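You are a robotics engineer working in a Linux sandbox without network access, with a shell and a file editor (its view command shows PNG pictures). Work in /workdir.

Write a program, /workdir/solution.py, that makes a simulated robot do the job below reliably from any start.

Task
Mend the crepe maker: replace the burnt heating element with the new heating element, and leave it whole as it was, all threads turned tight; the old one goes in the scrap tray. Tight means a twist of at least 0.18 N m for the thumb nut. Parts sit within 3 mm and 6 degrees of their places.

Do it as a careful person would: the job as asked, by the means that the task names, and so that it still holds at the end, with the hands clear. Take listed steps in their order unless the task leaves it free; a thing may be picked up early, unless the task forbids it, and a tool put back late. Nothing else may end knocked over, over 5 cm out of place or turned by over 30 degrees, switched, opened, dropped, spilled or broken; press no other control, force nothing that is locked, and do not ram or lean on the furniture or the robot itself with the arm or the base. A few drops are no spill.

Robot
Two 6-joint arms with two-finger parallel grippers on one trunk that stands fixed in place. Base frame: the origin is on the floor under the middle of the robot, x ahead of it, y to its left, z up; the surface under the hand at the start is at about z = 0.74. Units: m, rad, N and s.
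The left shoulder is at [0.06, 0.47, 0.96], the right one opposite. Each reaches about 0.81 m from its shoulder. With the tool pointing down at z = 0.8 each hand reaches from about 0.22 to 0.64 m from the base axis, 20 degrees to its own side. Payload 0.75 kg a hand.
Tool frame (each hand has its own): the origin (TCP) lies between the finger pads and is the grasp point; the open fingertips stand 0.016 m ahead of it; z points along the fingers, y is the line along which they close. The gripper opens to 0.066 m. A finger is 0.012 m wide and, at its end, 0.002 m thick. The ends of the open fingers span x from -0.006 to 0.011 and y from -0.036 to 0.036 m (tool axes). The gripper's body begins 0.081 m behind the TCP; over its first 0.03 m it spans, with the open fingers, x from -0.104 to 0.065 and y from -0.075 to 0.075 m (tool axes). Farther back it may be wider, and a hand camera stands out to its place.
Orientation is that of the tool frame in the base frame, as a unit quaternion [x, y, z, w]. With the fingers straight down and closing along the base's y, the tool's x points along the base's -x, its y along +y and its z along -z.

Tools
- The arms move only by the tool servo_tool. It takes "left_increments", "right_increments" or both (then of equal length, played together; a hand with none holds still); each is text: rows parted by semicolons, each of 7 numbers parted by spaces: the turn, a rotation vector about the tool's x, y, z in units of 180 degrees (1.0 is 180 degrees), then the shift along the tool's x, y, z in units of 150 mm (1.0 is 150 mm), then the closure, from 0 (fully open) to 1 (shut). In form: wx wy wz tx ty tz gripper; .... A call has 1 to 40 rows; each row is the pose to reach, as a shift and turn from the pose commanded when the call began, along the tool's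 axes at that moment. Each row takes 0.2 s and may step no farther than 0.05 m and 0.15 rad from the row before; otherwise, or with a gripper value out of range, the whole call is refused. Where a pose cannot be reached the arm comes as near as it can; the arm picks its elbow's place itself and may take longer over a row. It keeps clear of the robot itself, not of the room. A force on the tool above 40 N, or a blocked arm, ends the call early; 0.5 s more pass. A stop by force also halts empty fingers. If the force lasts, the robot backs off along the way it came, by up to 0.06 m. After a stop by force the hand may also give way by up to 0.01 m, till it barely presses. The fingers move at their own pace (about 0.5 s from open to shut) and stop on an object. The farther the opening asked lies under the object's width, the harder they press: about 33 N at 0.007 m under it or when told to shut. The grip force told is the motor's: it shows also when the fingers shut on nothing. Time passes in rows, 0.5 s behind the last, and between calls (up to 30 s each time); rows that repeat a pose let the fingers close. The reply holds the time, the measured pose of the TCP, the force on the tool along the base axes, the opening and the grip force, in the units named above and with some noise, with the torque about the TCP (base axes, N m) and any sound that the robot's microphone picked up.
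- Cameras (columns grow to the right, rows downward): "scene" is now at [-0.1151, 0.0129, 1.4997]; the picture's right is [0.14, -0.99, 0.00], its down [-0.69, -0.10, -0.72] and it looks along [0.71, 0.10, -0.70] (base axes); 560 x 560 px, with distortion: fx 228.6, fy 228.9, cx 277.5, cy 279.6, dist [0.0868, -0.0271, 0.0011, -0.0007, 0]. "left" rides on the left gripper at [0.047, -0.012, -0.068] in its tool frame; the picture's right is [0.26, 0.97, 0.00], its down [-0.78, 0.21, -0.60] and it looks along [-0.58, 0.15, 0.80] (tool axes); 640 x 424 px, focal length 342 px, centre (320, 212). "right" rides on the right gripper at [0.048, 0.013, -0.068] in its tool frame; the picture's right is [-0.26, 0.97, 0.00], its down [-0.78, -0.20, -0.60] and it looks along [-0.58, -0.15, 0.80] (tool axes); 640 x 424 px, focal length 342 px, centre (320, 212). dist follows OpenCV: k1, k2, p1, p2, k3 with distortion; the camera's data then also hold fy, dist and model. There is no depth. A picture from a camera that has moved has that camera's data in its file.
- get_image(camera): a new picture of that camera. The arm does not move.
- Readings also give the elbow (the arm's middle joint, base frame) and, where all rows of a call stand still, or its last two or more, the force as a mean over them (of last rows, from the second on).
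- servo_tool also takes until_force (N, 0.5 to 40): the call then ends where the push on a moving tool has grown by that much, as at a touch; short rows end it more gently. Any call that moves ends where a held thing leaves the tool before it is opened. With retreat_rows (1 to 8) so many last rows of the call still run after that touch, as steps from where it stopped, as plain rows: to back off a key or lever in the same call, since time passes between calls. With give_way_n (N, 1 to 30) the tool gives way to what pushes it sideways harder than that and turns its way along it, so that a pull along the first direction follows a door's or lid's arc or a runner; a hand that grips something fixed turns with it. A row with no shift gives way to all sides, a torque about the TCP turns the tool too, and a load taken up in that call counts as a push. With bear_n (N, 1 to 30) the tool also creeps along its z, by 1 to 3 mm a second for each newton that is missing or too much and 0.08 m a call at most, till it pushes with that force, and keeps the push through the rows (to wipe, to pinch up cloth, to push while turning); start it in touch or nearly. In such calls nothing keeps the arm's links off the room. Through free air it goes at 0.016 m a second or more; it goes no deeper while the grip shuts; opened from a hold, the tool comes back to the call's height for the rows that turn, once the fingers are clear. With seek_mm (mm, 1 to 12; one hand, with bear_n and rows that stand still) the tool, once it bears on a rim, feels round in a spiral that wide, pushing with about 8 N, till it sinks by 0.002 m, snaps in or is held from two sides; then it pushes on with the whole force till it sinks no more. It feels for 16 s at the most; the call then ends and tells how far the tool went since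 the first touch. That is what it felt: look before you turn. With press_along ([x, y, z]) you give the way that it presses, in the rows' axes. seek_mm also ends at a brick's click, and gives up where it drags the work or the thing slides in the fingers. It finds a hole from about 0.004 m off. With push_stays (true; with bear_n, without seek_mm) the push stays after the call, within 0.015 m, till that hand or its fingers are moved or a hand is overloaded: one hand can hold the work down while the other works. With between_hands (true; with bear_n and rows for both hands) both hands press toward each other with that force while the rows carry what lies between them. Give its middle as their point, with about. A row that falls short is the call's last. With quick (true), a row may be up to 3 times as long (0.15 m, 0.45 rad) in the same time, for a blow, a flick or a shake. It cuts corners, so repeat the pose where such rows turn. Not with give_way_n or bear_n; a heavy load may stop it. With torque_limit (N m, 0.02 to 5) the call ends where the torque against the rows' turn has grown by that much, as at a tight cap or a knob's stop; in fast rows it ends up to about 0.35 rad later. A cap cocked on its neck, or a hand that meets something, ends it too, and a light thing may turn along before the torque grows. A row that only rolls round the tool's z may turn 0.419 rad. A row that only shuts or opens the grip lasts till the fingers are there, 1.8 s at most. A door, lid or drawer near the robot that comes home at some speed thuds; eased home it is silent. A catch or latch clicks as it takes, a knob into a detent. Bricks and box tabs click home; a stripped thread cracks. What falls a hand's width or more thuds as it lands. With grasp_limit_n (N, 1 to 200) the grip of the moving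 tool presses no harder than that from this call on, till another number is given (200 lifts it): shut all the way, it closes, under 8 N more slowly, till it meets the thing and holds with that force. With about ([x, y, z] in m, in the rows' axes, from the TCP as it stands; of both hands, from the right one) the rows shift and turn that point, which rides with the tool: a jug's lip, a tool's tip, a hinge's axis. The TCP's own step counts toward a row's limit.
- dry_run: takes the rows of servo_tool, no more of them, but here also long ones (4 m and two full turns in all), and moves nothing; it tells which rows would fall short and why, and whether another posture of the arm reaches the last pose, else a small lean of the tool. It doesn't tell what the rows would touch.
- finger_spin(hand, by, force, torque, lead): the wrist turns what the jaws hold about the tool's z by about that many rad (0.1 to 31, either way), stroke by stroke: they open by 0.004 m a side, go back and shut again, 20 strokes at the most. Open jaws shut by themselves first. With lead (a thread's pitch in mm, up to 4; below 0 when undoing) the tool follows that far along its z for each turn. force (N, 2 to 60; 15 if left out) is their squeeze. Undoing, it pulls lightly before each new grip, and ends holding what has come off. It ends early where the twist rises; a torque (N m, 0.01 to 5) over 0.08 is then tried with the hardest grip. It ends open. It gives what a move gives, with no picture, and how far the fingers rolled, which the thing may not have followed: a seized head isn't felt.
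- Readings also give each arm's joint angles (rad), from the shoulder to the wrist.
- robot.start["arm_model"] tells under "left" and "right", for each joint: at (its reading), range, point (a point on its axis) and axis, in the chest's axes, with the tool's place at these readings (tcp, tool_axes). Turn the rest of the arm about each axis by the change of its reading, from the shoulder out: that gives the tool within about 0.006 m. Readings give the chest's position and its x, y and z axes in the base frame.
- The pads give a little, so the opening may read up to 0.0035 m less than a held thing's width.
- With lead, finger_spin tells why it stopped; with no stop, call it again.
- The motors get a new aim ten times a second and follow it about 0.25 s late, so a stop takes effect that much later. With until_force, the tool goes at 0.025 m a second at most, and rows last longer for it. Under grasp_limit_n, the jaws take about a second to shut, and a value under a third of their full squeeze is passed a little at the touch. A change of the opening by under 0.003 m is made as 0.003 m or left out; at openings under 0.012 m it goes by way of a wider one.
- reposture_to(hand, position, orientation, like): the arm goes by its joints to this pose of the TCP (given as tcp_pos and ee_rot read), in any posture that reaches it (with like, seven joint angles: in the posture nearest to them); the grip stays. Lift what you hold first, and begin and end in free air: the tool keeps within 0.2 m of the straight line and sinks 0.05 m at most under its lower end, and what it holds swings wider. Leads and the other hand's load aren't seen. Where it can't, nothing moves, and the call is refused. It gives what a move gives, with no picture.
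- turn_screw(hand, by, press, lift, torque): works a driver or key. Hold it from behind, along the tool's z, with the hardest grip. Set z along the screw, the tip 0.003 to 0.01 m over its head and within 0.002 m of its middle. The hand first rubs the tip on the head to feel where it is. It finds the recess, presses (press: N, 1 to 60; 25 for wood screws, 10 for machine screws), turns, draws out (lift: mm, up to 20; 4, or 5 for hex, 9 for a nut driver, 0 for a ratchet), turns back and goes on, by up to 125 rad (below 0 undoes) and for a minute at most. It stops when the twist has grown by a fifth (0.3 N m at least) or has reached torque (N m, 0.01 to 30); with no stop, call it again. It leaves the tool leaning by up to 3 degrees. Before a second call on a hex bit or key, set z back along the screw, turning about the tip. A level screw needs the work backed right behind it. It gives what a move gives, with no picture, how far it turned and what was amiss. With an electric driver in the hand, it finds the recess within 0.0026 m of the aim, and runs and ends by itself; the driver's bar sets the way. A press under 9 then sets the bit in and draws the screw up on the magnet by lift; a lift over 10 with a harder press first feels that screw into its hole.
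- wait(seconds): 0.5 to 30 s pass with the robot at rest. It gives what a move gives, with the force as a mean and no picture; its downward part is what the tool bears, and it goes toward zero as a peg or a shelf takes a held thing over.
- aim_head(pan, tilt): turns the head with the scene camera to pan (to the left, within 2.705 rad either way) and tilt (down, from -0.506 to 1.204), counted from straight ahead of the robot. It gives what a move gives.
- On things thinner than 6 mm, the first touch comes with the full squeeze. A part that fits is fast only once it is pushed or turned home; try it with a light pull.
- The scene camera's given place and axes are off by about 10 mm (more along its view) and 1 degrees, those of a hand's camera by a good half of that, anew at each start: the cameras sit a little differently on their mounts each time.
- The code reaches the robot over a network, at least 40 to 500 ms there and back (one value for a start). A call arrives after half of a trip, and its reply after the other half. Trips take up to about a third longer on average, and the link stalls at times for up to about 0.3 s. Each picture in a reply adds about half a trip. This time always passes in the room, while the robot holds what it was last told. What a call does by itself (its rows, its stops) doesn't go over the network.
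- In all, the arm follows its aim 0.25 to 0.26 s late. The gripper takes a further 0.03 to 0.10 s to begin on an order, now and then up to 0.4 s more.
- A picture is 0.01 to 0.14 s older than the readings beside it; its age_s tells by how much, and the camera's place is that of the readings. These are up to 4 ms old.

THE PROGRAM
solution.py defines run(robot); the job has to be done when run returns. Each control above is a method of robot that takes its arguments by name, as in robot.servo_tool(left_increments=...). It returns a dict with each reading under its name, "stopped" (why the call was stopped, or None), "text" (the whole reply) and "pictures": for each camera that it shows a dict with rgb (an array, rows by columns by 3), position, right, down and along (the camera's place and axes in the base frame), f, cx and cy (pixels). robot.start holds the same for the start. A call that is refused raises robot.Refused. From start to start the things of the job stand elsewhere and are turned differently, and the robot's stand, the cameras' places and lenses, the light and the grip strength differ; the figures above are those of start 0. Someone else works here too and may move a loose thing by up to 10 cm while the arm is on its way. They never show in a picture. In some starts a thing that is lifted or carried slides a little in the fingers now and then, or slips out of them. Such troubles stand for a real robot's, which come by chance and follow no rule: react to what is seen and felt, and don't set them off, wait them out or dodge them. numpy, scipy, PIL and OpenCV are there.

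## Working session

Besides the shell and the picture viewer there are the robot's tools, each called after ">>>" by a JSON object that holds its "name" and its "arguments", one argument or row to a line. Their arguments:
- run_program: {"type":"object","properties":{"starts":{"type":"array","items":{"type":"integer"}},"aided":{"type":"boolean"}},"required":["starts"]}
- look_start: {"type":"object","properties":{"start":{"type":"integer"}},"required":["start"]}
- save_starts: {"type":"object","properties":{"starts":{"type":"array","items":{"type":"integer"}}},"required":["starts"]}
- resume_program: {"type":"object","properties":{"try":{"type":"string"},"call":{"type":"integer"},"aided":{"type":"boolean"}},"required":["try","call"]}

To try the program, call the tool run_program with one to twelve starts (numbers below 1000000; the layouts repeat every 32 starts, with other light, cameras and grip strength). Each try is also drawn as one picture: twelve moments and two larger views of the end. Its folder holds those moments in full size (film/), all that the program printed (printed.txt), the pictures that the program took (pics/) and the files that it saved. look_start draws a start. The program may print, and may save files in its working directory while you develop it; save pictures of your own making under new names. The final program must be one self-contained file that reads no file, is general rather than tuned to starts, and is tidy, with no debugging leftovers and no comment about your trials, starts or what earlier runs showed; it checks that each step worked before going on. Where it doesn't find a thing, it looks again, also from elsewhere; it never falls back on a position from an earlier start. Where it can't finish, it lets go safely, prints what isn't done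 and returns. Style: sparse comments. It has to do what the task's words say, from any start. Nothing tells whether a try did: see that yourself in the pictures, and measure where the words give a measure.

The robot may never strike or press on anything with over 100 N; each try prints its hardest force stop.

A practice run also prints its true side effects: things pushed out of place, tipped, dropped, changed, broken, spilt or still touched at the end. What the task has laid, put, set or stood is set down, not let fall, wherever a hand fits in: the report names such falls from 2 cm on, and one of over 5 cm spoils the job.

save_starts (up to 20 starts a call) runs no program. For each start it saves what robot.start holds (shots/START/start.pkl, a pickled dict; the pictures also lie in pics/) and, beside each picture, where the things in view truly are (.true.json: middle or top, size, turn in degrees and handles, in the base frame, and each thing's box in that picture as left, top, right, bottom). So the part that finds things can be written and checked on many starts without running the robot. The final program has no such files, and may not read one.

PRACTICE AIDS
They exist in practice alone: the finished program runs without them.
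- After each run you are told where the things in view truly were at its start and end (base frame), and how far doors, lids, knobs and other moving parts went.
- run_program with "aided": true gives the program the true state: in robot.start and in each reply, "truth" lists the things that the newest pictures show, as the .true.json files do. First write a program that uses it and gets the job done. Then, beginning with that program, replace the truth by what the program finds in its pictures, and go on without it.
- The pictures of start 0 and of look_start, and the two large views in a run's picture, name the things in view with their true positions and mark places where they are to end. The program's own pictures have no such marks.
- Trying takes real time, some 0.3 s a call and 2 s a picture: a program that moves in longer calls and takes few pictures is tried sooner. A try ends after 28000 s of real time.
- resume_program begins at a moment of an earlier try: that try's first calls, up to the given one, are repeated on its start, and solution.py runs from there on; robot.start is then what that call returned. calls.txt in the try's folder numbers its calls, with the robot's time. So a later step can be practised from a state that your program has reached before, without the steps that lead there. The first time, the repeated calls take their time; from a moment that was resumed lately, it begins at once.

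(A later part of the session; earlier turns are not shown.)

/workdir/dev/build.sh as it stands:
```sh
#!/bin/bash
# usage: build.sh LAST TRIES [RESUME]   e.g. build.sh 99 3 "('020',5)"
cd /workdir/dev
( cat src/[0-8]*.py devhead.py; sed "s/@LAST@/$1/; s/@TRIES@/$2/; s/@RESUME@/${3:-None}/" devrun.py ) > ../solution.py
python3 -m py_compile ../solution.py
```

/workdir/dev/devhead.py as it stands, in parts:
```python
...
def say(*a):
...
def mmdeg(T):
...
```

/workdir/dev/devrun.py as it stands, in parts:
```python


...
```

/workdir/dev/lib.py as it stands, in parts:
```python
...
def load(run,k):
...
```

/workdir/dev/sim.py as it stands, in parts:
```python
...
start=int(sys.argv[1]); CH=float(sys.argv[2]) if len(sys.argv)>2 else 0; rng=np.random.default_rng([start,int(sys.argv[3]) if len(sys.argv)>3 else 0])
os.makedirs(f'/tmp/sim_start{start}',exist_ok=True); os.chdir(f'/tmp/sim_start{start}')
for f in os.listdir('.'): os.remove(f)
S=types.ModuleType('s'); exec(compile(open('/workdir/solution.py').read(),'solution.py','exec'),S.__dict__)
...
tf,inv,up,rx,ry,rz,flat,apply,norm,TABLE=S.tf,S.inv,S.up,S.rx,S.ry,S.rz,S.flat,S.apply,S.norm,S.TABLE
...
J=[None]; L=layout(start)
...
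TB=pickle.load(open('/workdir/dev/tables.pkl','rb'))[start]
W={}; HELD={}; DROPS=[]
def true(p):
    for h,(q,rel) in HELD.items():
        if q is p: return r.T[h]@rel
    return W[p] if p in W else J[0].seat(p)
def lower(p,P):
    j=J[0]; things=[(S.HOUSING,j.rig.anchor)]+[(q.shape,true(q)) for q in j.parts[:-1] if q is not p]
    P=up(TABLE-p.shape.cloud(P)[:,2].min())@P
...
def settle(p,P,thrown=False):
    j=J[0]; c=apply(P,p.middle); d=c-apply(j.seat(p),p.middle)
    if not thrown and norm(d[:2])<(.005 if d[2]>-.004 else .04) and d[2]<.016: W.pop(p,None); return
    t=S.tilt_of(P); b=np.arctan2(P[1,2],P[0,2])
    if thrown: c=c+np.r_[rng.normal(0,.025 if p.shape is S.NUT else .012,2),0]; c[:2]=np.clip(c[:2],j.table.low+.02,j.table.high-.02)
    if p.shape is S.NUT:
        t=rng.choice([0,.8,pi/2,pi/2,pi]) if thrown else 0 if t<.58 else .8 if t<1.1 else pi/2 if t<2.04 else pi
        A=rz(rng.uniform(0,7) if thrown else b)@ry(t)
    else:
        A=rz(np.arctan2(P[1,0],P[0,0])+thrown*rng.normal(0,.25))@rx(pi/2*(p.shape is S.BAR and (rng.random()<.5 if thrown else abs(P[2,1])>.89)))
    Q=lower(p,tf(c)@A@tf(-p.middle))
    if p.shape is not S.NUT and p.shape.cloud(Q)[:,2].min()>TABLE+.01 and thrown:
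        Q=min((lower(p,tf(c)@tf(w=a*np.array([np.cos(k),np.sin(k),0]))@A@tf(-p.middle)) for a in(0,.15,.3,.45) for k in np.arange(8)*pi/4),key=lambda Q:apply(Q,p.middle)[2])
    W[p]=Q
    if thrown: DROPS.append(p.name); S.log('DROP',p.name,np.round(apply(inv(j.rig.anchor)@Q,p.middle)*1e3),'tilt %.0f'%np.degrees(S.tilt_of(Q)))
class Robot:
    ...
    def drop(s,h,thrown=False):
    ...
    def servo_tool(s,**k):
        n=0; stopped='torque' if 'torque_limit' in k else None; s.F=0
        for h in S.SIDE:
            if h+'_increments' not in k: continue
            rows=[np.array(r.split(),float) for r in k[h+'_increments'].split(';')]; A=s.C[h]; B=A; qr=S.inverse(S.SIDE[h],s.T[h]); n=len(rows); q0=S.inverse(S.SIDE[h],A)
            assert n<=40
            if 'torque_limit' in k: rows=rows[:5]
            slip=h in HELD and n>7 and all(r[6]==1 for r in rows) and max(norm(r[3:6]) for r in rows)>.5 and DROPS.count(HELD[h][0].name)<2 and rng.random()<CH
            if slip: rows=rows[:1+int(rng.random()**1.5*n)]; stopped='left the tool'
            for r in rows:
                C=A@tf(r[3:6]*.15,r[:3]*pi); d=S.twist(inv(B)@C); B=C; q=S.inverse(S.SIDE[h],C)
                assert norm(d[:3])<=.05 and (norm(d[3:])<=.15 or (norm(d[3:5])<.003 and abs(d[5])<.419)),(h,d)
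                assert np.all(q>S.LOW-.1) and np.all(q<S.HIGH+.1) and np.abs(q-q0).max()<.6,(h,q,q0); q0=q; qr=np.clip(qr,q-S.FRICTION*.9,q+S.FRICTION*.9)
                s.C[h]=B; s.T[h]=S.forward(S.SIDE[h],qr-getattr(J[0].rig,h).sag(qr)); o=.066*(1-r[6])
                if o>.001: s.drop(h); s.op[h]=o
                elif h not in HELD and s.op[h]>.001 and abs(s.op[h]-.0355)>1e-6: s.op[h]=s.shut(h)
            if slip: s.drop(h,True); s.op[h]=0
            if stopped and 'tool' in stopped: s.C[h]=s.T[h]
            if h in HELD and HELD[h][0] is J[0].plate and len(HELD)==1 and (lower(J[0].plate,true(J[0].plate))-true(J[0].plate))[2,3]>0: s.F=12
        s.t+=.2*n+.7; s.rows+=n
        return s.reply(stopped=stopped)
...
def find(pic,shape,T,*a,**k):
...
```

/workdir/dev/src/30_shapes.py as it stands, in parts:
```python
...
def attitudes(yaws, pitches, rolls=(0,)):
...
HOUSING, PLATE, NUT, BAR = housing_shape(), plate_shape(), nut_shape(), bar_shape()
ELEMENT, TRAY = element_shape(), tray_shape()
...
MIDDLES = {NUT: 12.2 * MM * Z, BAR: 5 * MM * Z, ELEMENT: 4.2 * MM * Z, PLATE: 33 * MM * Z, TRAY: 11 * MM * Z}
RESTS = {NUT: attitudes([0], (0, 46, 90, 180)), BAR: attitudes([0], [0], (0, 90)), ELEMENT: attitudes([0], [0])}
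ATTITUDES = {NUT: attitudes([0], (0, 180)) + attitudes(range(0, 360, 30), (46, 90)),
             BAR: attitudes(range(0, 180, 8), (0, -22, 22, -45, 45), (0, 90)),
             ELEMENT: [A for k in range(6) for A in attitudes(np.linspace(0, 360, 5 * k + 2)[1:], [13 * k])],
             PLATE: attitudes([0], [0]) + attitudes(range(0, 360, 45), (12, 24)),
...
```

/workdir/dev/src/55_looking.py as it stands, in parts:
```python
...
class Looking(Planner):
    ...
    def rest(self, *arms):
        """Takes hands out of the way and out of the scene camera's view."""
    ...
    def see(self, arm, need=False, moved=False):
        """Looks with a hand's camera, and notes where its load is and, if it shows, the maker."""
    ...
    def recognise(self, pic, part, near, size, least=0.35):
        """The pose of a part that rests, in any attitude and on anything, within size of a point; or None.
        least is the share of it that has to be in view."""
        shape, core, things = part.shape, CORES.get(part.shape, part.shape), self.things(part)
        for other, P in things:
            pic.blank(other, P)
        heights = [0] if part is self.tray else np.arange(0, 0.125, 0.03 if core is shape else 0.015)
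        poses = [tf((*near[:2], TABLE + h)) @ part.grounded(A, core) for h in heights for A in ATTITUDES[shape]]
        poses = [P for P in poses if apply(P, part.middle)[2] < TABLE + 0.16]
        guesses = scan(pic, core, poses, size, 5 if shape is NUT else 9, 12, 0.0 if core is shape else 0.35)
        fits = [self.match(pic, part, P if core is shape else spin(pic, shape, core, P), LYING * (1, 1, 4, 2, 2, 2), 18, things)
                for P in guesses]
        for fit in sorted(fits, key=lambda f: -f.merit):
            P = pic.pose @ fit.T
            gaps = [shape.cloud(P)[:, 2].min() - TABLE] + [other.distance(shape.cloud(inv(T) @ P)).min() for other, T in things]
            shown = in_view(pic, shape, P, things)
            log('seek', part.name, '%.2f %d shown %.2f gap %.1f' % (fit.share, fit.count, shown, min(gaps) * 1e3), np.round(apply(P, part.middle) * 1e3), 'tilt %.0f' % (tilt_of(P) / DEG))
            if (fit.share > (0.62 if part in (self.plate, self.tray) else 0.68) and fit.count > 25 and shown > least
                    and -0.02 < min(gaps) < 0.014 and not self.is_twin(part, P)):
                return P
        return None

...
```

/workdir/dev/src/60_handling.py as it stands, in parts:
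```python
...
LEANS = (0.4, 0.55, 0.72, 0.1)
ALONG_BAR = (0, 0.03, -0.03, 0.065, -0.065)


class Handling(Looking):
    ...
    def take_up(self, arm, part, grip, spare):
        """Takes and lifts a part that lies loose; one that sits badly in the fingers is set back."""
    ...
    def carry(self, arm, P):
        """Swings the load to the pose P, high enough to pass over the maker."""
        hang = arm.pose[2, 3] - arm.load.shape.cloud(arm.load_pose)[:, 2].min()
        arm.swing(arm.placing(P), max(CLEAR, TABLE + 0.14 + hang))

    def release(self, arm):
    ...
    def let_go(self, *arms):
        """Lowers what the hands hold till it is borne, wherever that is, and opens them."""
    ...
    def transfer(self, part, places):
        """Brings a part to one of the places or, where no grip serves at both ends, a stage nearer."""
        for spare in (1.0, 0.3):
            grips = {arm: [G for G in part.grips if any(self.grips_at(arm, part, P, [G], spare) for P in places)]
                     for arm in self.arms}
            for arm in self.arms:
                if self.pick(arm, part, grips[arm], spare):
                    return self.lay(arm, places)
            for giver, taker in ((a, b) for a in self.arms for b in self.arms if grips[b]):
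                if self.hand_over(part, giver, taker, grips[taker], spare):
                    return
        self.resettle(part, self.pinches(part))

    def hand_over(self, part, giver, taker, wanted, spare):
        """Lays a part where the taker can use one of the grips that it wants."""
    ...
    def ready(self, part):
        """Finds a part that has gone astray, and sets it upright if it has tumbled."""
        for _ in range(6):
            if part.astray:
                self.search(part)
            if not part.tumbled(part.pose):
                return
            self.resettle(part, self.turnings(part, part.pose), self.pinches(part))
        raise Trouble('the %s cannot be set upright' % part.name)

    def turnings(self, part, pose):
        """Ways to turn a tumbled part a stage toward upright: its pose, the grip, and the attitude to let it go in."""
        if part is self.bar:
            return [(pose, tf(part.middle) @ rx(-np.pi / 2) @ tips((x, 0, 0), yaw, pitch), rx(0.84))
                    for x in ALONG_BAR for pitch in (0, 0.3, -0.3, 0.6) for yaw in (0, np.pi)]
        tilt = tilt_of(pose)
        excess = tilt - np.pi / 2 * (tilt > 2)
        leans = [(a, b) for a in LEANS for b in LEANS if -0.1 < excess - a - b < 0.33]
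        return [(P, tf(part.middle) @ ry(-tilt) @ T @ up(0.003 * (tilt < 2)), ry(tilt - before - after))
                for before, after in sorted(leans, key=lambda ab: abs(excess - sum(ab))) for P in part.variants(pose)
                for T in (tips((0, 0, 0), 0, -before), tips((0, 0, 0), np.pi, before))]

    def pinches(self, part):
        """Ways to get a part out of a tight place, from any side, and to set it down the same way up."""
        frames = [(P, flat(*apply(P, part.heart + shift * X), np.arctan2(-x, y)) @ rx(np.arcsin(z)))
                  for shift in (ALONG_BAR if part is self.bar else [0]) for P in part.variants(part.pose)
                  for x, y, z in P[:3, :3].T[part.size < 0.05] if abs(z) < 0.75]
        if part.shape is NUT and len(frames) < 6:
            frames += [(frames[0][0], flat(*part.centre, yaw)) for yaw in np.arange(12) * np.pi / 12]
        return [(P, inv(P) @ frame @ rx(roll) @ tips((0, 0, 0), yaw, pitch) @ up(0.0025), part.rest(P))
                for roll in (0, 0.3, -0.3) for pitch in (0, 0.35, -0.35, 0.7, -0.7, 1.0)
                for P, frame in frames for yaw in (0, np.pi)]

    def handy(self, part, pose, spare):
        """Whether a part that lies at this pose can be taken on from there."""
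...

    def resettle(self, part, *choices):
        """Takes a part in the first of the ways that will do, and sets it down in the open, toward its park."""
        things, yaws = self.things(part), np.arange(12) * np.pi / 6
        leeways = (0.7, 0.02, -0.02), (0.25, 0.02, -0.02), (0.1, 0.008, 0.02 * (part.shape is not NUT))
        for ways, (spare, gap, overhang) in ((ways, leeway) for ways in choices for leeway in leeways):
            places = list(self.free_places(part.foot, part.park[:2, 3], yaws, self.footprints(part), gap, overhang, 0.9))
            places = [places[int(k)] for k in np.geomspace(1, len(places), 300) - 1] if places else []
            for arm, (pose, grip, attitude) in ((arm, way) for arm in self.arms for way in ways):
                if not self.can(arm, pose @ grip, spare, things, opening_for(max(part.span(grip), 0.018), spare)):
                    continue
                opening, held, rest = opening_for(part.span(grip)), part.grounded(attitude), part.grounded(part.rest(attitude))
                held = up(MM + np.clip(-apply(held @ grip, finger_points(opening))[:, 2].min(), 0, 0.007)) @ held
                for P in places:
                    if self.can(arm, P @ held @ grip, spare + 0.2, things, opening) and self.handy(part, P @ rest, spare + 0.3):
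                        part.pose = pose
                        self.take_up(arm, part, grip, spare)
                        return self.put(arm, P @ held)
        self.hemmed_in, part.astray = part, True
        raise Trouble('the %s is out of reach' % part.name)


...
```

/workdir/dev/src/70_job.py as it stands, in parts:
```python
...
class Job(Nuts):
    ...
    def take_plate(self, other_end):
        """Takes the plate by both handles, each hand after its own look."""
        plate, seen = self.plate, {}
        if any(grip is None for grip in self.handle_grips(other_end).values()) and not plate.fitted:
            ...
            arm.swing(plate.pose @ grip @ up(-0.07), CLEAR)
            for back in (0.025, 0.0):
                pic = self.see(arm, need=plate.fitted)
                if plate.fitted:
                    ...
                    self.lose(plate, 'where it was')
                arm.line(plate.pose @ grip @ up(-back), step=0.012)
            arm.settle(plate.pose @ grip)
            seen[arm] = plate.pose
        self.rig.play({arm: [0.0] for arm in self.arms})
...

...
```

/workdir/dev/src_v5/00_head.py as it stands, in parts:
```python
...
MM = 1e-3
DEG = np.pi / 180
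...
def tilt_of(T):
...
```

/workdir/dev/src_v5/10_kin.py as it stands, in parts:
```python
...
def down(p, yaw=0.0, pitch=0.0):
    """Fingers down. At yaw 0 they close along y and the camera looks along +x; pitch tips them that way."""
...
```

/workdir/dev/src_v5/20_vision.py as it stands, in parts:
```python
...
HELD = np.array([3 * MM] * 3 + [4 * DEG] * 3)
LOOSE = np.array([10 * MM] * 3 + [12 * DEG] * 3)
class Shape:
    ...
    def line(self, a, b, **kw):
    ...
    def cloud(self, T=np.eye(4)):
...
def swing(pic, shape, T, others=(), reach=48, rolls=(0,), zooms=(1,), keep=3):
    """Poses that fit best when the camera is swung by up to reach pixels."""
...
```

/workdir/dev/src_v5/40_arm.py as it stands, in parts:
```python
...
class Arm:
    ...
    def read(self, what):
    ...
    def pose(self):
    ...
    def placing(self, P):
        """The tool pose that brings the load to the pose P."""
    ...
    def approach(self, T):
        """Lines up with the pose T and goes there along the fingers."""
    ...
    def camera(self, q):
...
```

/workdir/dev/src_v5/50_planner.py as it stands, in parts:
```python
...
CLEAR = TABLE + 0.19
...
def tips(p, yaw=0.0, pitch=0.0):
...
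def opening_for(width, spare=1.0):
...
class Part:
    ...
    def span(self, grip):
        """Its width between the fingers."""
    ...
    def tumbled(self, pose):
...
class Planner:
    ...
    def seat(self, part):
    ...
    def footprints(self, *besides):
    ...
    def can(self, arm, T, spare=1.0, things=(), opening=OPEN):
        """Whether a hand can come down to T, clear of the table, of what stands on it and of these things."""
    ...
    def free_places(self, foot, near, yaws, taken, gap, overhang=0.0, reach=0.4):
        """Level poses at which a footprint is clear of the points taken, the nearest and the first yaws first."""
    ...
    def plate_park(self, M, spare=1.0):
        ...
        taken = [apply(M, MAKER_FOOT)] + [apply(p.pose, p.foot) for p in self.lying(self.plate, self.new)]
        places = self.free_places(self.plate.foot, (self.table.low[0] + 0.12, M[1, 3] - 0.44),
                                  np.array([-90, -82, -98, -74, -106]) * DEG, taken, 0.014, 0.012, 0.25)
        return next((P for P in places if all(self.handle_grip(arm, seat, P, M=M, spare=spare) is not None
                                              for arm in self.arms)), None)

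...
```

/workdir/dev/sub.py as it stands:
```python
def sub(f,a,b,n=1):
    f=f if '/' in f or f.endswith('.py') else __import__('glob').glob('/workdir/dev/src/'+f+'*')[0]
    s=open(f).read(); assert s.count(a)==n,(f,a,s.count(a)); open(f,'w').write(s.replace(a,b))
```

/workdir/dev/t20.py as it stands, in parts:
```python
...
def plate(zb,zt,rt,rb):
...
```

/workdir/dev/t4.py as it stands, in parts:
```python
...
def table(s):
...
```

```bash
cd /workdir/dev; cat > /tmp/e.py <<'EOF'
from sub import sub
sub('70','''            for back in (0.025, 0.0):
''','''            for hover in (arm.line, arm.settle):
''')
sub('70','''                arm.line(plate.pose @ grip @ up(-back), step=0.012)
            arm.settle(plate.pose @ grip)
''','''                hover(plate.pose @ grip @ up(-0.021))
            arm.approach(plate.pose @ grip)
''')
sub('50','''        places = self.free_places(self.plate.foot, (self.table.low[0] + 0.12, M[1, 3] - 0.44),
                                  np.array([-90, -82, -98, -74, -106]) * DEG, taken, 0.014, 0.012, 0.25)
''','''        near, yaws = (self.table.low[0] + 0.12, M[1, 3] - 0.44), np.array([-90, -82, -98, -74, -106]) * DEG
        places = (P for overhang in (0.012, 0.03, 0.05)
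                  for P in self.free_places(self.plate.foot, near, yaws, taken, 0.014, overhang, 0.25))
''')
sub('30','''RESTS = {NUT: attitudes([0], (0, 46, 90, 180)), BAR: attitudes([0], [0], (0, 90)), ELEMENT: attitudes([0], [0])}
''','''RESTS = {NUT: attitudes([0], (0, 46, 90, 180)), BAR: attitudes([0], [0], (0, 90)),
         ELEMENT: attitudes([0], [0]) + attitudes([0], [180], [7])}
FLIP = tf(MIDDLES[ELEMENT]) @ ry(np.pi) @ tf(-MIDDLES[ELEMENT])
''')
sub('55','''        for fit in sorted(fits, key=lambda f: -f.merit):
''','''        if shape is ELEMENT and fits:
            best = max(fits, key=lambda f: f.merit)
            flipped = find(pic, shape, pic.pose @ best.T @ FLIP, LOOSE, things)
            fits += [flipped] * (flipped.share > 0.75 and flipped.merit > 1.15 * best.merit)
        for fit in sorted(fits, key=lambda f: -f.merit):
''')
sub('60','''        hang = arm.pose[2, 3] - arm.load.shape.cloud(arm.load_pose)[:, 2].min()
        arm.swing(arm.placing(P), max(CLEAR, TABLE + 0.14 + hang))
''','''        hang = max(arm.placing(Q)[2, 3] - arm.load.shape.cloud(Q)[:, 2].min() for Q in (arm.load_pose, P))
        arm.swing(arm.placing(P), max(CLEAR, TABLE + 0.14 + hang))
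''')
sub('60','''        self.resettle(part, self.pinches(part))

    def hand_over''','''        self.resettle(part, places[0], self.pinches(part))

    def hand_over''')
sub('60','''            self.resettle(part, self.turnings(part, part.pose), self.pinches(part))
''','''            if part.shape is not ELEMENT:
                self.resettle(part, part.park, self.turnings(part, part.pose), self.pinches(part))
            elif not self.turn_over(part):
                self.resettle(part, part.park, self.pinches(part))
''')
sub('60','''        if part is self.bar:
            return [(pose, tf(part.middle)''','''        if part.shape is ELEMENT:
            return [(pose, ry(np.pi) @ tips(SWIVEL * (1, 1, -1), np.pi / 2, 0.7) @ up(0.006), rx(-1.22))]
        if part is self.bar:
            return [(pose, tf(part.middle)''')
sub('60','''                  for x, y, z in P[:3, :3].T[part.size < 0.05] if abs(z) < 0.75]
''','''                  for x, y, z in P[:3, :3].T[part.size < (0.03 if part.tumbled(P) else 0.05)] if abs(z) < 0.75]
''')
sub('60','''    def resettle(self, part, *choices):
        """Takes a part in the first of the ways that will do, and sets it down in the open, toward its park."""
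        things, yaws = self.things(part), np.arange(12) * np.pi / 6
''','''    def open_places(self, part, goal, gap, overhang):
        """A choice of free places all over the table, most of them near the goal."""
        places = list(self.free_places(part.foot, goal[:2, 3], np.arange(12) * np.pi / 6, self.footprints(part), gap, overhang, 0.9))
        return [places[int(k)] for k in np.geomspace(1, len(places), 300) - 1] if places else []

    def turn_over(self, part):
        """Takes an element that lies on its back by the ends of its block, and stands it aslant on its rim.
        The block swivels between the fingers as the hand comes down."""
        things, [(pose, grip, attitude)] = self.things(part), self.turnings(part, part.pose)
        opening = opening_for(part.span(grip))
        slants = [tf((0, 0.0004 * angle, 0)) @ tf(RIM) @ rx(-angle * DEG) @ tf(-RIM) for angle in (70, 58, 45, 30, 15, 0)]
        way = [tips(apply(S, SWIVEL), -np.pi / 2, -pitch * DEG) @ up(0.006) for S, pitch in zip(slants, (70, 70, 64, 52, 40, 28))]
        for arm, spare in ((arm, spare) for spare in (0.7, 0.25) for arm in self.arms):
            for P in self.open_places(part, part.park, 0.02, -0.02) if self.can(arm, pose @ grip, spare, things, opening) else ():
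                if all(self.can(arm, P @ T, spare, things, opening) for T in way) and self.handy(part, P, spare):
                    self.take_up(arm, part, grip, spare)
                    self.carry(arm, up(0.02) @ P @ way[0] @ inv(arm.pose) @ arm.load_pose)
                    say('turn over', mmdeg(P), arm.q, self.see(arm) and '')
                    arm.line(*(up(0.002) @ P @ T for T in way[1:]), step=0.012, free=False)
                    arm.carried = inv(arm.camera(arm.q)) @ P
                    say('turned', arm.read('force'), arm.opening, self.see(arm) and '')
                    self.let_go(arm)
                    return True
        return False

    def resettle(self, part, goal, *choices):
        """Takes a part in the first of the ways that will do, and sets it down in the open, toward a goal."""
        things = self.things(part)
''')
sub('60','''            places = list(self.free_places(part.foot, part.park[:2, 3], yaws, self.footprints(part), gap, overhang, 0.9))
            places = [places[int(k)] for k in np.geomspace(1, len(places), 300) - 1] if places else []
''','''            places = self.open_places(part, goal, gap, overhang)
''')
sub('60','''ALONG_BAR = (0, 0.03, -0.03, 0.065, -0.065)
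''','''ALONG_BAR = (0, 0.03, -0.03, 0.065, -0.065)
SWIVEL, RIM = np.array([(0, -80, 12.5), (0, 72, 4.2)]) * MM
''')
# sim
sub('sim.py','''W={}; HELD''','''if os.environ.get('STATE'):
    st=pickle.load(open(os.environ['STATE'],'rb')); J_=float(os.environ.get('JIT',0)); jit=lambda:tf(np.r_[rng.normal(0,J_,2),0])
    TB=dict(table=st['table'],tray=jit()@st['parts']['scrap tray']['pose'],new=jit()@st['parts']['new element']['pose']); TB['table']['low']+=rng.normal(0,J_,2)
    tr=lambda n:st['home']
FL=float(os.environ.get('FLIP',0))
W={}; HELD''')
sub('sim.py','''    Q=lower(p,tf(c)@A@tf(-p.middle))
''','''    if p.shape is S.ELEMENT and (rng.random()<FL if thrown else P[2,2]<-.3): A=A@rz(pi*(P[2,2]<0))@p.rest(rx(pi))
    Q=lower(p,tf(c)@A@tf(-p.middle))
''')
sub('sim.py','''            if slip: s.drop(h,True); s.op[h]=0
''','''                if h in HELD and HELD[h][0].shape is S.ELEMENT:
                    p=HELD[h][0]
                    while apply(true(p),S.RIM)[2]<TABLE+.003 and .02<S.tilt_of(true(p))<1.4 and abs(HELD[h][1][1,0])>.9 and true(p)[2,1]<0: HELD[h]=p,HELD[h][1]@tf(S.SWIVEL)@rx(.01)@tf(-S.SWIVEL)
            if slip: s.drop(h,True); s.op[h]=0
''')
EOF
python3 - < /tmp/e.py; ./build.sh 99 6; export OMP_NUM_THREADS=1; ls -d ../runs/01[4-7]_*/state_1.pkl | wc -l; for f in ../runs/017_*/state_1.pkl; do s=${f#*start}; s=${s%/*}; echo $((s%32)) $(realpath $f); done | xargs -P2 -L1 bash -c 'STATE=$1 python3 sim.py $0'
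```

```text
28
5 !! plug the new element in: the new element does not go home (call 220)
5 !! plug the new element in: the new element does not go home (call 257)
5 !! plug the new element in: the new element does not go home (call 294)
5 !! plug the new element in: the new element does not go home (call 331)
5 !! plug the new element in: the new element does not go home (call 368)
5 !! plug the new element in: the new element does not go home (call 405)
5 left out: ['new element', 'left thumb nut', 'right thumb nut', 'plate', 'inner thumb nut', 'clamp bar'] 580 s [405] [160] 0 drops cpu 6
10 !! plug the new element in: the new element does not go home (call 235)
10 !! plug the new element in: the new element does not go home (call 270)
10 !! plug the new element in: the new element does not go home (call 303)
10 !! plug the new element in: the new element does not go home (call 336)
10 !! plug the new element in: the new element does not go home (call 369)
10 !! plug the new element in: the new element does not go home (call 402)
10 left out: ['new element', 'left thumb nut', 'right thumb nut', 'plate', 'inner thumb nut', 'clamp bar'] 653 s [402] [155] 0 drops cpu 7
14 !! plug the new element in: the new element does not go home (call 223)
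14 !! plug the new element in: the new element does not go home (call 260)
14 !! plug the new element in: the new element does not go home (call 293)
14 !! plug the new element in: the new element does not go home (call 330)
14 !! plug the new element in: the new element does not go home (call 367)
14 !! plug the new element in: the new element does not go home (call 404)
14 left out: ['new element', 'left thumb nut', 'right thumb nut', 'plate', 'inner thumb nut', 'clamp bar'] 627 s [404] [160] 0 drops cpu 7
11 !! plug the new element in: the new element does not go home (call 234)
11 !! plug the new element in: the new element does not go home (call 267)
11 !! plug the new element in: the new element does not go home (call 300)
11 !! plug the new element in: the new element does not go home (call 333)
11 !! plug the new element in: the new element does not go home (call 366)
11 !! plug the new element in: the new element does not go home (call 399)
11 left out: ['new element', 'left thumb nut', 'right thumb nut', 'plate', 'inner thumb nut', 'clamp bar'] 626 s [399] [154] 0 drops cpu 7
18 !! plug the new element in: the new element does not go home (call 221)
18 !! plug the new element in: the new element does not go home (call 256)
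18 !! plug the new element in: the new element does not go home (call 293)
18 !! plug the new element in: the new element does not go home (call 328)
18 !! plug the new element in: the new element does not go home (call 365)
18 !! plug the new element in: the new element does not go home (call 398)
18 left out: ['new element', 'left thumb nut', 'right thumb nut', 'plate', 'inner thumb nut', 'clamp bar'] 627 s [398] [158] 0 drops cpu 7
19 !! plug the new element in: the new element does not go home (call 221)
19 !! plug the new element in: the new element does not go home (call 256)
19 !! plug the new element in: the new element does not go home (call 291)
19 !! plug the new element in: the new element does not go home (call 328)
19 !! plug the new element in: the new element does not go home (call 365)
19 !! plug the new element in: the new element does not go home (call 402)
19 left out: ['new element', 'left thumb nut', 'right thumb nut', 'plate', 'inner thumb nut', 'clamp bar'] 630 s [402] [160] 0 drops cpu 7
22 !! plug the new element in: the new element does not go home (call 219)
22 !! plug the new element in: the new element does not go home (call 252)
22 !! plug the new element in: the new element does not go home (call 285)
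22 !! plug the new element in: the new element does not go home (call 318)
22 !! plug the new element in: the new element does not go home (call 351)
22 !! plug the new element in: the new element does not go home (call 384)
22 left out: ['new element', 'left thumb nut', 'right thumb nut', 'plate', 'inner thumb nut', 'clamp bar'] 609 s [384] [150] 0 drops cpu 7
21 !! plug the new element in: the new element does not go home (call 227)
21 !! plug the new element in: the new element does not go home (call 260)
21 !! plug the new element in: the new element does not go home (call 297)
21 !! plug the new element in: the new element does not go home (call 334)
21 !! plug the new element in: the new element does not go home (call 371)
21 !! plug the new element in: the new element does not go home (call 408)
21 left out: ['new element', 'left thumb nut', 'right thumb nut', 'plate', 'inner thumb nut', 'clamp bar'] 626 s [408] [160] 0 drops cpu 8
25 !! plug the new element in: the new element does not go home (call 219)
25 !! plug the new element in: the new element does not go home (call 252)
25 !! plug the new element in: the new element does not go home (call 285)
25 !! plug the new element in: the new element does not go home (call 318)
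25 !! plug the new element in: the new element does not go home (call 353)
25 !! plug the new element in: the new element does not go home (call 386)
25 left out: ['new element', 'left thumb nut', 'right thumb nut', 'plate', 'inner thumb nut', 'clamp bar'] 607 s [386] [150] 0 drops cpu 7
27 !! plug the new element in: the new element does not go home (call 225)
27 !! plug the new element in: the new element does not go home (call 258)
27 !! plug the new element in: the new element does not go home (call 295)
27 !! plug the new element in: the new element does not go home (call 332)
27 !! plug the new element in: the new element does not go home (call 369)
27 !! plug the new element in: the new element does not go home (call 406)
27 left out: ['new element', 'left thumb nut', 'right thumb nut', 'plate', 'inner thumb nut', 'clamp bar'] 626 s [406] [162] 0 drops cpu 7
31 !! plug the new element in: the new element does not go home (call 218)
31 !! plug the new element in: the new element does not go home (call 251)
31 !! plug the new element in: the new element does not go home (call 290)
31 !! plug the new element in: the new element does not go home (call 323)
31 !! plug the new element in: the new element does not go home (call 356)
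31 !! plug the new element in: the new element does not go home (call 389)
31 left out: ['new element', 'left thumb nut', 'right thumb nut', 'plate', 'inner thumb nut', 'clamp bar'] 599 s [389] [151] 0 drops cpu 6
1 !! plug the new element in: the new element does not go home (call 222)
1 !! plug the new element in: the new element does not go home (call 255)
1 !! plug the new element in: the new element does not go home (call 290)
1 !! plug the new element in: the new element does not go home (call 325)
1 !! plug the new element in: the new element does not go home (call 360)
1 !! plug the new element in: the new element does not go home (call 395)
1 left out: ['new element', 'left thumb nut', 'right thumb nut', 'plate', 'inner thumb nut', 'clamp bar'] 617 s [395] [156] 0 drops cpu 7
```

```bash
cd /workdir/dev; cat > /tmp/e.py <<'EOF'
from sub import sub
sub('sim.py','''        if q is p: return r.T[h]@rel
''','''        if q is p:
            P=r.T[h]@rel; d=apply(P,p.spot)-apply(J[0].seat(p),p.spot)
            return up(-d[2])@P if p is J[0].new and norm(d[:2])<.01 and d[2]<0 else P
''')
EOF
python3 - < /tmp/e.py; export OMP_NUM_THREADS=1; cat > simall.sh <<'EOF'
#!/bin/bash
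# simall.sh [DROP SEED]: the stand-in on the tables that real runs measured
export OMP_NUM_THREADS=1
for f in /workdir/runs/${RUNS:-01[4-9]}_*/state_1.pkl; do s=${f#*start}; s=${s%/*}; echo $((s%32)) $f $s; done | xargs -P2 -L1 bash -c 'TAG=$2 STATE=$1 python3 sim.py $0 '"$*"' 2>&1 | sed "s/^/$2:/"'
EOF
chmod +x simall.sh; sed -i "s#os.makedirs(f'/tmp/sim_start{start}',exist_ok=True); os.chdir(f'/tmp/sim_start{start}')#D='/tmp/sim_start'+os.environ.get('TAG',str(start)); os.makedirs(D,exist_ok=True); os.chdir(D)#" sim.py; JIT=0.007 ./simall.sh | cut -c1-170
```

```text
32:0 !! plug the new element in: the new element does not go home (call 222)
32:0 !! plug the new element in: the new element does not go home (call 255)
32:0 !! plug the new element in: the new element does not go home (call 288)
32:0 !! plug the new element in: the new element does not go home (call 321)
32:0 !! plug the new element in: the new element does not go home (call 354)
32:0 !! plug the new element in: the new element does not go home (call 387)
32:0 left out: ['new element', 'left thumb nut', 'right thumb nut', 'plate', 'inner thumb nut', 'clamp bar'] 609 s [387] [152] 0 drops cpu 7
34:2 !! plug the new element in: the new element does not go home (call 216)
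34:2 !! plug the new element in: the new element does not go home (call 255)
34:2 !! plug the new element in: the new element does not go home (call 288)
34:2 !! plug the new element in: the new element does not go home (call 321)
34:2 !! plug the new element in: the new element does not go home (call 354)
34:2 !! plug the new element in: the new element does not go home (call 387)
34:2 left out: ['new element', 'left thumb nut', 'right thumb nut', 'plate', 'inner thumb nut', 'clamp bar'] 619 s [387] [152] 0 drops cpu 7
35:3 !! plug the new element in: the new element does not go home (call 234)
35:3 !! plug the new element in: the new element does not go home (call 269)
35:3 !! plug the new element in: the new element does not go home (call 306)
35:3 !! plug the new element in: the new element does not go home (call 339)
35:3 !! plug the new element in: the new element does not go home (call 372)
35:3 !! plug the new element in: the new element does not go home (call 405)
35:3 left out: ['new element', 'left thumb nut', 'right thumb nut', 'plate', 'inner thumb nut', 'clamp bar'] 649 s [405] [157] 0 drops cpu 6
39:7 !! plug the new element in: the new element does not go home (call 229)
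39:7 !! plug the new element in: the new element does not go home (call 266)
39:7 !! plug the new element in: the new element does not go home (call 303)
39:7 !! plug the new element in: the new element does not go home (call 340)
39:7 !! plug the new element in: the new element does not go home (call 377)
39:7 !! plug the new element in: the new element does not go home (call 414)
39:7 left out: ['new element', 'left thumb nut', 'right thumb nut', 'plate', 'inner thumb nut', 'clamp bar'] 625 s [414] [163] 0 drops cpu 11
41:9 !! plug the new element in: the new element does not go home (call 224)
41:9 !! plug the new element in: the new element does not go home (call 261)
41:9 !! plug the new element in: the new element does not go home (call 298)
41:9 !! plug the new element in: the new element does not go home (call 335)
41:9 !! plug the new element in: the new element does not go home (call 372)
41:9 !! plug the new element in: the new element does not go home (call 409)
41:9 left out: ['new element', 'left thumb nut', 'right thumb nut', 'plate', 'inner thumb nut', 'clamp bar'] 620 s [409] [163] 0 drops cpu 7
44:12 !! plug the new element in: the new element does not go home (call 222)
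44:12 !! plug the new element in: the new element does not go home (call 255)
44:12 !! plug the new element in: the new element does not go home (call 292)
44:12 !! plug the new element in: the new element does not go home (call 329)
44:12 !! plug the new element in: the new element does not go home (call 366)
44:12 !! plug the new element in: the new element does not go home (call 403)
44:12 left out: ['new element', 'left thumb nut', 'right thumb nut', 'plate', 'inner thumb nut', 'clamp bar'] 614 s [403] [160] 0 drops cpu 7
45:13 !! plug the new element in: the new element does not go home (call 236)
45:13 !! plug the new element in: the new element does not go home (call 269)
45:13 !! plug the new element in: the new element does not go home (call 306)
45:13 !! plug the new element in: the new element does not go home (call 343)
45:13 !! plug the new element in: the new element does not go home (call 380)
45:13 !! plug the new element in: the new element does not go home (call 417)
45:13 left out: ['new element', 'left thumb nut', 'right thumb nut', 'plate', 'inner thumb nut', 'clamp bar'] 658 s [417] [162] 0 drops cpu 7
48:16 !! plug the new element in: the new element does not go home (call 229)
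48:16 !! plug the new element in: the new element does not go home (call 262)
48:16 !! plug the new element in: the new element does not go home (call 295)
48:16 !! plug the new element in: the new element does not go home (call 328)
48:16 !! plug the new element in: the new element does not go home (call 361)
48:16 !! plug the new element in: the new element does not go home (call 394)
48:16 left out: ['new element', 'left thumb nut', 'right thumb nut', 'plate', 'inner thumb nut', 'clamp bar'] 612 s [394] [152] 0 drops cpu 8
53:21 !! plug the new element in: the new element does not go home (call 227)
53:21 !! plug the new element in: the new element does not go home (call 262)
53:21 !! plug the new element in: the new element does not go home (call 295)
53:21 !! plug the new element in: the new element does not go home (call 328)
53:21 !! plug the new element in: the new element does not go home (call 361)
53:21 !! plug the new element in: the new element does not go home (call 394)
53:21 left out: ['new element', 'left thumb nut', 'right thumb nut', 'plate', 'inner thumb nut', 'clamp bar'] 619 s [394] [153] 0 drops cpu 8
58:26 !! plug the new element in: the new element does not go home (call 223)
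58:26 !! plug the new element in: the new element does not go home (call 256)
58:26 !! plug the new element in: the new element does not go home (call 293)
58:26 !! plug the new element in: the new element does not go home (call 326)
58:26 !! plug the new element in: the new element does not go home (call 359)
58:26 !! plug the new element in: the new element does not go home (call 396)
58:26 left out: ['new element', 'left thumb nut', 'right thumb nut', 'plate', 'inner thumb nut', 'clamp bar'] 613 s [396] [156] 0 drops cpu 7
62:30 !! plug the new element in: the new element does not go home (call 220)
62:30 !! plug the new element in: the new element does not go home (call 253)
62:30 !! plug the new element in: the new element does not go home (call 286)
62:30 !! plug the new element in: the new element does not go home (call 319)
62:30 !! plug the new element in: the new element does not go home (call 352)
62:30 !! plug the new element in: the new element does not go home (call 385)
62:30 left out: ['new element', 'left thumb nut', 'right thumb nut', 'plate', 'inner thumb nut', 'clamp bar'] 608 s [385] [149] 0 drops cpu 7
65:1 !! plug the new element in: the new element does not go home (call 222)
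65:1 !! plug the new element in: the new element does not go home (call 255)
65:1 !! plug the new element in: the new element does not go home (call 292)
65:1 !! plug the new element in: the new element does not go home (call 329)
65:1 !! plug the new element in: the new element does not go home (call 362)
65:1 !! plug the new element in: the new element does not go home (call 395)
65:1 left out: ['new element', 'left thumb nut', 'right thumb nut', 'plate', 'inner thumb nut', 'clamp bar'] 616 s [395] [156] 0 drops cpu 7
68:4 !! plug the new element in: the new element does not go home (call 221)
68:4 !! plug the new element in: the new element does not go home (call 258)
68:4 !! plug the new element in: the new element does not go home (call 295)
68:4 !! plug the new element in: the new element does not go home (call 332)
68:4 !! plug the new element in: the new element does not go home (call 369)
68:4 !! plug the new element in: the new element does not go home (call 406)
68:4 left out: ['new element', 'left thumb nut', 'right thumb nut', 'plate', 'inner thumb nut', 'clamp bar'] 583 s [406] [160] 0 drops cpu 9
69:5 !! plug the new element in: the new element does not go home (call 222)
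69:5 !! plug the new element in: the new element does not go home (call 259)
69:5 !! plug the new element in: the new element does not go home (call 296)
69:5 !! plug the new element in: the new element does not go home (call 333)
69:5 !! plug the new element in: the new element does not go home (call 370)
69:5 !! plug the new element in: the new element does not go home (call 407)
69:5 left out: ['new element', 'left thumb nut', 'right thumb nut', 'plate', 'inner thumb nut', 'clamp bar'] 582 s [407] [160] 0 drops cpu 6
50:18 !! lay the new element ready: the new element cannot be laid aside (call 102)
50:18 !! lay the new element ready: the new element cannot be laid aside (call 176)
50:18 !! lay the new element ready: the new element cannot be laid aside (call 250)
50:18 !! lay the new element ready: the new element cannot be laid aside (call 324)
50:18 !! lay the new element ready: the new element cannot be laid aside (call 398)
50:18 !! lay the new element ready: the new element cannot be laid aside (call 472)
50:18 left out: ['new element'] 611 s [472] [155] 0 drops cpu 54
70:6 !! plug the new element in: the new element does not go home (call 224)
70:6 !! plug the new element in: the new element does not go home (call 257)
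70:6 !! plug the new element in: the new element does not go home (call 290)
70:6 !! plug the new element in: the new element does not go home (call 323)
70:6 !! plug the new element in: the new element does not go home (call 356)
70:6 !! plug the new element in: the new element does not go home (call 389)
70:6 left out: ['new element', 'left thumb nut', 'right thumb nut', 'plate', 'inner thumb nut', 'clamp bar'] 617 s [389] [152] 0 drops cpu 6
101:5 !! plug the new element in: the new element does not go home (call 220)
101:5 !! plug the new element in: the new element does not go home (call 257)
101:5 !! plug the new element in: the new element does not go home (call 294)
101:5 !! plug the new element in: the new element does not go home (call 331)
101:5 !! plug the new element in: the new element does not go home (call 368)
101:5 !! plug the new element in: the new element does not go home (call 405)
101:5 left out: ['new element', 'left thumb nut', 'right thumb nut', 'plate', 'inner thumb nut', 'clamp bar'] 580 s [405] [160] 0 drops cpu 6
74:10 !! plug the new element in: the new element does not go home (call 235)
74:10 !! plug the new element in: the new element does not go home (call 270)
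74:10 !! plug the new element in: the new element does not go home (call 303)
74:10 !! plug the new element in: the new element does not go home (call 336)
74:10 !! plug the new element in: the new element does not go home (call 369)
74:10 !! plug the new element in: the new element does not go home (call 402)
74:10 left out: ['new element', 'left thumb nut', 'right thumb nut', 'plate', 'inner thumb nut', 'clamp bar'] 653 s [402] [155] 0 drops cpu 6
75:11 !! plug the new element in: the new element does not go home (call 234)
75:11 !! plug the new element in: the new element does not go home (call 267)
75:11 !! plug the new element in: the new element does not go home (call 300)
75:11 !! plug the new element in: the new element does not go home (call 333)
75:11 !! plug the new element in: the new element does not go home (call 366)
75:11 !! plug the new element in: the new element does not go home (call 399)
75:11 left out: ['new element', 'left thumb nut', 'right thumb nut', 'plate', 'inner thumb nut', 'clamp bar'] 625 s [399] [154] 0 drops cpu 7
78:14 !! plug the new element in: the new element does not go home (call 223)
78:14 !! plug the new element in: the new element does not go home (call 256)
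78:14 !! plug the new element in: the new element does not go home (call 293)
78:14 !! plug the new element in: the new element does not go home (call 326)
78:14 !! plug the new element in: the new element does not go home (call 359)
78:14 !! plug the new element in: the new element does not go home (call 396)
78:14 left out: ['new element', 'left thumb nut', 'right thumb nut', 'plate', 'inner thumb nut', 'clamp bar'] 622 s [396] [156] 0 drops cpu 6
83:19 !! plug the new element in: the new element does not go home (call 221)
83:19 !! plug the new element in: the new element does not go home (call 256)
83:19 !! plug the new element in: the new element does not go home (call 291)
83:19 !! plug the new element in: the new element does not go home (call 328)
83:19 !! plug the new element in: the new element does not go home (call 365)
83:19 !! plug the new element in: the new element does not go home (call 400)
83:19 left out: ['new element', 'left thumb nut', 'right thumb nut', 'plate', 'inner thumb nut', 'clamp bar'] 627 s [400] [159] 0 drops cpu 6
85:21 !! plug the new element in: the new element does not go home (call 227)
85:21 !! plug the new element in: the new element does not go home (call 260)
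85:21 !! plug the new element in: the new element does not go home (call 297)
85:21 !! plug the new element in: the new element does not go home (call 334)
85:21 !! plug the new element in: the new element does not go home (call 371)
85:21 !! plug the new element in: the new element does not go home (call 408)
85:21 left out: ['new element', 'left thumb nut', 'right thumb nut', 'plate', 'inner thumb nut', 'clamp bar'] 626 s [408] [160] 0 drops cpu 7
86:22 !! plug the new element in: the new element does not go home (call 219)
86:22 !! plug the new element in: the new element does not go home (call 252)
86:22 !! plug the new element in: the new element does not go home (call 285)
86:22 !! plug the new element in: the new element does not go home (call 318)
86:22 !! plug the new element in: the new element does not go home (call 351)
86:22 !! plug the new element in: the new element does not go home (call 384)
86:22 left out: ['new element', 'left thumb nut', 'right thumb nut', 'plate', 'inner thumb nut', 'clamp bar'] 607 s [384] [150] 0 drops cpu 7
89:25 !! plug the new element in: the new element does not go home (call 219)
89:25 !! plug the new element in: the new element does not go home (call 252)
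89:25 !! plug the new element in: the new element does not go home (call 285)
89:25 !! plug the new element in: the new element does not go home (call 318)
89:25 !! plug the new element in: the new element does not go home (call 353)
89:25 !! plug the new element in: the new element does not go home (call 386)
89:25 left out: ['new element', 'left thumb nut', 'right thumb nut', 'plate', 'inner thumb nut', 'clamp bar'] 607 s [386] [150] 0 drops cpu 7
91:27 !! plug the new element in: the new element does not go home (call 221)
91:27 !! plug the new element in: the new element does not go home (call 254)
91:27 !! plug the new element in: the new element does not go home (call 291)
91:27 !! plug the new element in: the new element does not go home (call 326)
91:27 !! plug the new element in: the new element does not go home (call 363)
91:27 !! plug the new element in: the new element does not go home (call 400)
91:27 left out: ['new element', 'left thumb nut', 'right thumb nut', 'plate', 'inner thumb nut', 'clamp bar'] 620 s [400] [159] 0 drops cpu 6
95:31 !! plug the new element in: the new element does not go home (call 218)
95:31 !! plug the new element in: the new element does not go home (call 251)
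95:31 !! plug the new element in: the new element does not go home (call 290)
95:31 !! plug the new element in: the new element does not go home (call 323)
95:31 !! plug the new element in: the new element does not go home (call 356)
95:31 !! plug the new element in: the new element does not go home (call 389)
95:31 left out: ['new element', 'left thumb nut', 'right thumb nut', 'plate', 'inner thumb nut', 'clamp bar'] 598 s [389] [151] 0 drops cpu 6
97:1 !! plug the new element in: the new element does not go home (call 222)
97:1 !! plug the new element in: the new element does not go home (call 255)
97:1 !! plug the new element in: the new element does not go home (call 290)
97:1 !! plug the new element in: the new element does not go home (call 325)
97:1 !! plug the new element in: the new element does not go home (call 360)
97:1 !! plug the new element in: the new element does not go home (call 395)
97:1 left out: ['new element', 'left thumb nut', 'right thumb nut', 'plate', 'inner thumb nut', 'clamp bar'] 617 s [395] [156] 0 drops cpu 7
82:18 !! lay the new element ready: the new element cannot be laid aside (call 113)
82:18 !! lay the new element ready: the new element cannot be laid aside (call 187)
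82:18 !! lay the new element ready: the new element cannot be laid aside (call 261)
82:18 !! lay the new element ready: the new element cannot be laid aside (call 335)
82:18 !! lay the new element ready: the new element cannot be laid aside (call 409)
82:18 !! lay the new element ready: the new element cannot be laid aside (call 483)
82:18 left out: ['new element'] 626 s [483] [157] 0 drops cpu 60
```

```bash
cd /workdir/dev; grep -E 'push' /tmp/sim_start97/log.txt | head -6; grep -nE 'parks|STATE|found|^table' /tmp/sim_start82/log.txt | cut -c1-220 | head -12; grep -E '^#' /tmp/sim_start82/log.txt | grep -E 'op 2[0-9]|op 39' | sed -n '1,14p' | cut -c1-90
```

```text
** push 8 [0, 0, 0] [-1.9 -2.2  0. ] 
** push 16 [0, 0, 0] [-6.3 -7.2 -0. ] 
** push 24 [0, 0, 0] [-10.9 -12.3 -19.1] 
** push 30 [0, 0, 0] [-14.3 -16.2 -24.8] 
** push 35 [0, 0, 0] [-17.3 -19.5 -29.4] 
** push 8 [0, 0, 0] [-1.8 -2.3 -0. ] 
15:table [ 0.2591 -0.6185] [1.095 0.755] [array([ 464.7, -377.8,  740. ,    0. ,    0. ,   80. ]), array([ 477. , -107.9,  740. ,    0. ,    0. ,   -2.3])]
16:STATE 1 [9] 19.3
50:table [ 0.2591 -0.6185] [1.095 0.755] []
51:parks {'plate': [340.0, -335.0, -74.0], 'new element': [415.0, 505.0, 90.0], 'burnt element': [610.0, 430.0, 0.0], 'clamp bar': [295.0, 550.0, -90.0], 'left thumb nut': [400.0, 505.0, -90.0], 'right thumb nut': [595.0
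58:STATE 2 [37] 70.60000000000001
67:found new element [ 464.7 -377.8  740.     0.     0.    80. ]
68:parks {'plate': [340.0, -335.0, -74.0], 'new element': [415.0, 505.0, 90.0], 'burnt element': [610.0, 430.0, 0.0], 'clamp bar': [295.0, 550.0, -90.0], 'left thumb nut': [400.0, 505.0, -90.0], 'right thumb nut': [595.0
88:parks {'plate': [340.0, -335.0, -74.0], 'new element': [415.0, 505.0, 90.0], 'burnt element': [610.0, 430.0, 0.0], 'clamp bar': [295.0, 550.0, -90.0], 'left thumb nut': [400.0, 505.0, -90.0], 'right thumb nut': [595.0
108:parks {'plate': [340.0, -335.0, -74.0], 'new element': [415.0, 505.0, 90.0], 'burnt element': [610.0, 430.0, 0.0], 'clamp bar': [295.0, 550.0, -90.0], 'left thumb nut': [400.0, 505.0, -90.0], 'right thumb nut': [595.
128:parks {'plate': [340.0, -335.0, -74.0], 'new element': [415.0, 505.0, 90.0], 'burnt element': [610.0, 430.0, 0.0], 'clamp bar': [295.0, 550.0, -90.0], 'left thumb nut': [400.0, 505.0, -90.0], 'right thumb nut': [595.
148:parks {'plate': [340.0, -335.0, -74.0], 'new element': [415.0, 505.0, 90.0], 'burnt element': [610.0, 430.0, 0.0], 'clamp bar': [295.0, 550.0, -90.0], 'left thumb nut': [400.0, 505.0, -90.0], 'right thumb nut': [595.
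168:parks {'plate': [340.0, -335.0, -74.0], 'new element': [415.0, 505.0, 90.0], 'burnt element': [610.0, 430.0, 0.0], 'clamp bar': [295.0, 550.0, -90.0], 'left thumb nut': [400.0, 505.0, -90.0], 'right thumb nut': [595.
#45 83.7 servo_ right=1 R[ 541.1 -391.2  764.5] F[0, 0, 0] T[0, 0, np.float64(0.0)] op 39.
#46 85.0 servo_ right=3 R[ 541.8 -391.   795.7] F[0, 0, 0] T[0, 0, np.float64(0.0)] op 39.
#48 91.5 servo_ right=29 R[ 316.2 -237.3  780.6] F[0, 0, 0] T[0, 0, np.float64(0.0)] op 39
#50 92.8 servo_ right=3 R[ 315.9 -237.6  765.5] F[0, 0, 0] T[0, 0, np.float64(0.0)] op 39.
#57 101.3 servo_ right=1 R[ 315.9 -237.6  763.5] F[0, 0, 0] T[0, 0, np.float64(0.0)] op 39
#58 103.0 servo_ right=5 R[ 316.3 -237.2  794.3] F[0, 0, 0] T[0, 0, np.float64(0.0)] op 39
#60 106.3 servo_ right=13 R[ 316.4 -237.1  780.3] F[0, 0, 0] T[0, 0, np.float64(0.0)] op 3
#62 107.6 servo_ right=3 R[ 316.3 -237.2  765.2] F[0, 0, 0] T[0, 0, np.float64(0.0)] op 39
#69 116.1 servo_ right=1 R[ 316.3 -237.2  763.5] F[0, 0, 0] T[0, 0, np.float64(0.0)] op 39
#70 117.8 servo_ right=5 R[ 316.7 -236.8  794.3] F[0, 0, 0] T[0, 0, np.float64(0.0)] op 39
#72 121.1 servo_ right=13 R[ 316.4 -237.1  780.3] F[0, 0, 0] T[0, 0, np.float64(0.0)] op 3
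#74 122.4 servo_ right=3 R[ 316.3 -237.2  765.2] F[0, 0, 0] T[0, 0, np.float64(0.0)] op 39
#81 130.9 servo_ right=1 R[ 316.4 -237.1  763.5] F[0, 0, 0] T[0, 0, np.float64(0.0)] op 39
#82 132.6 servo_ right=5 R[ 316.8 -236.7  794.3] F[0, 0, 0] T[0, 0, np.float64(0.0)] op 39
```

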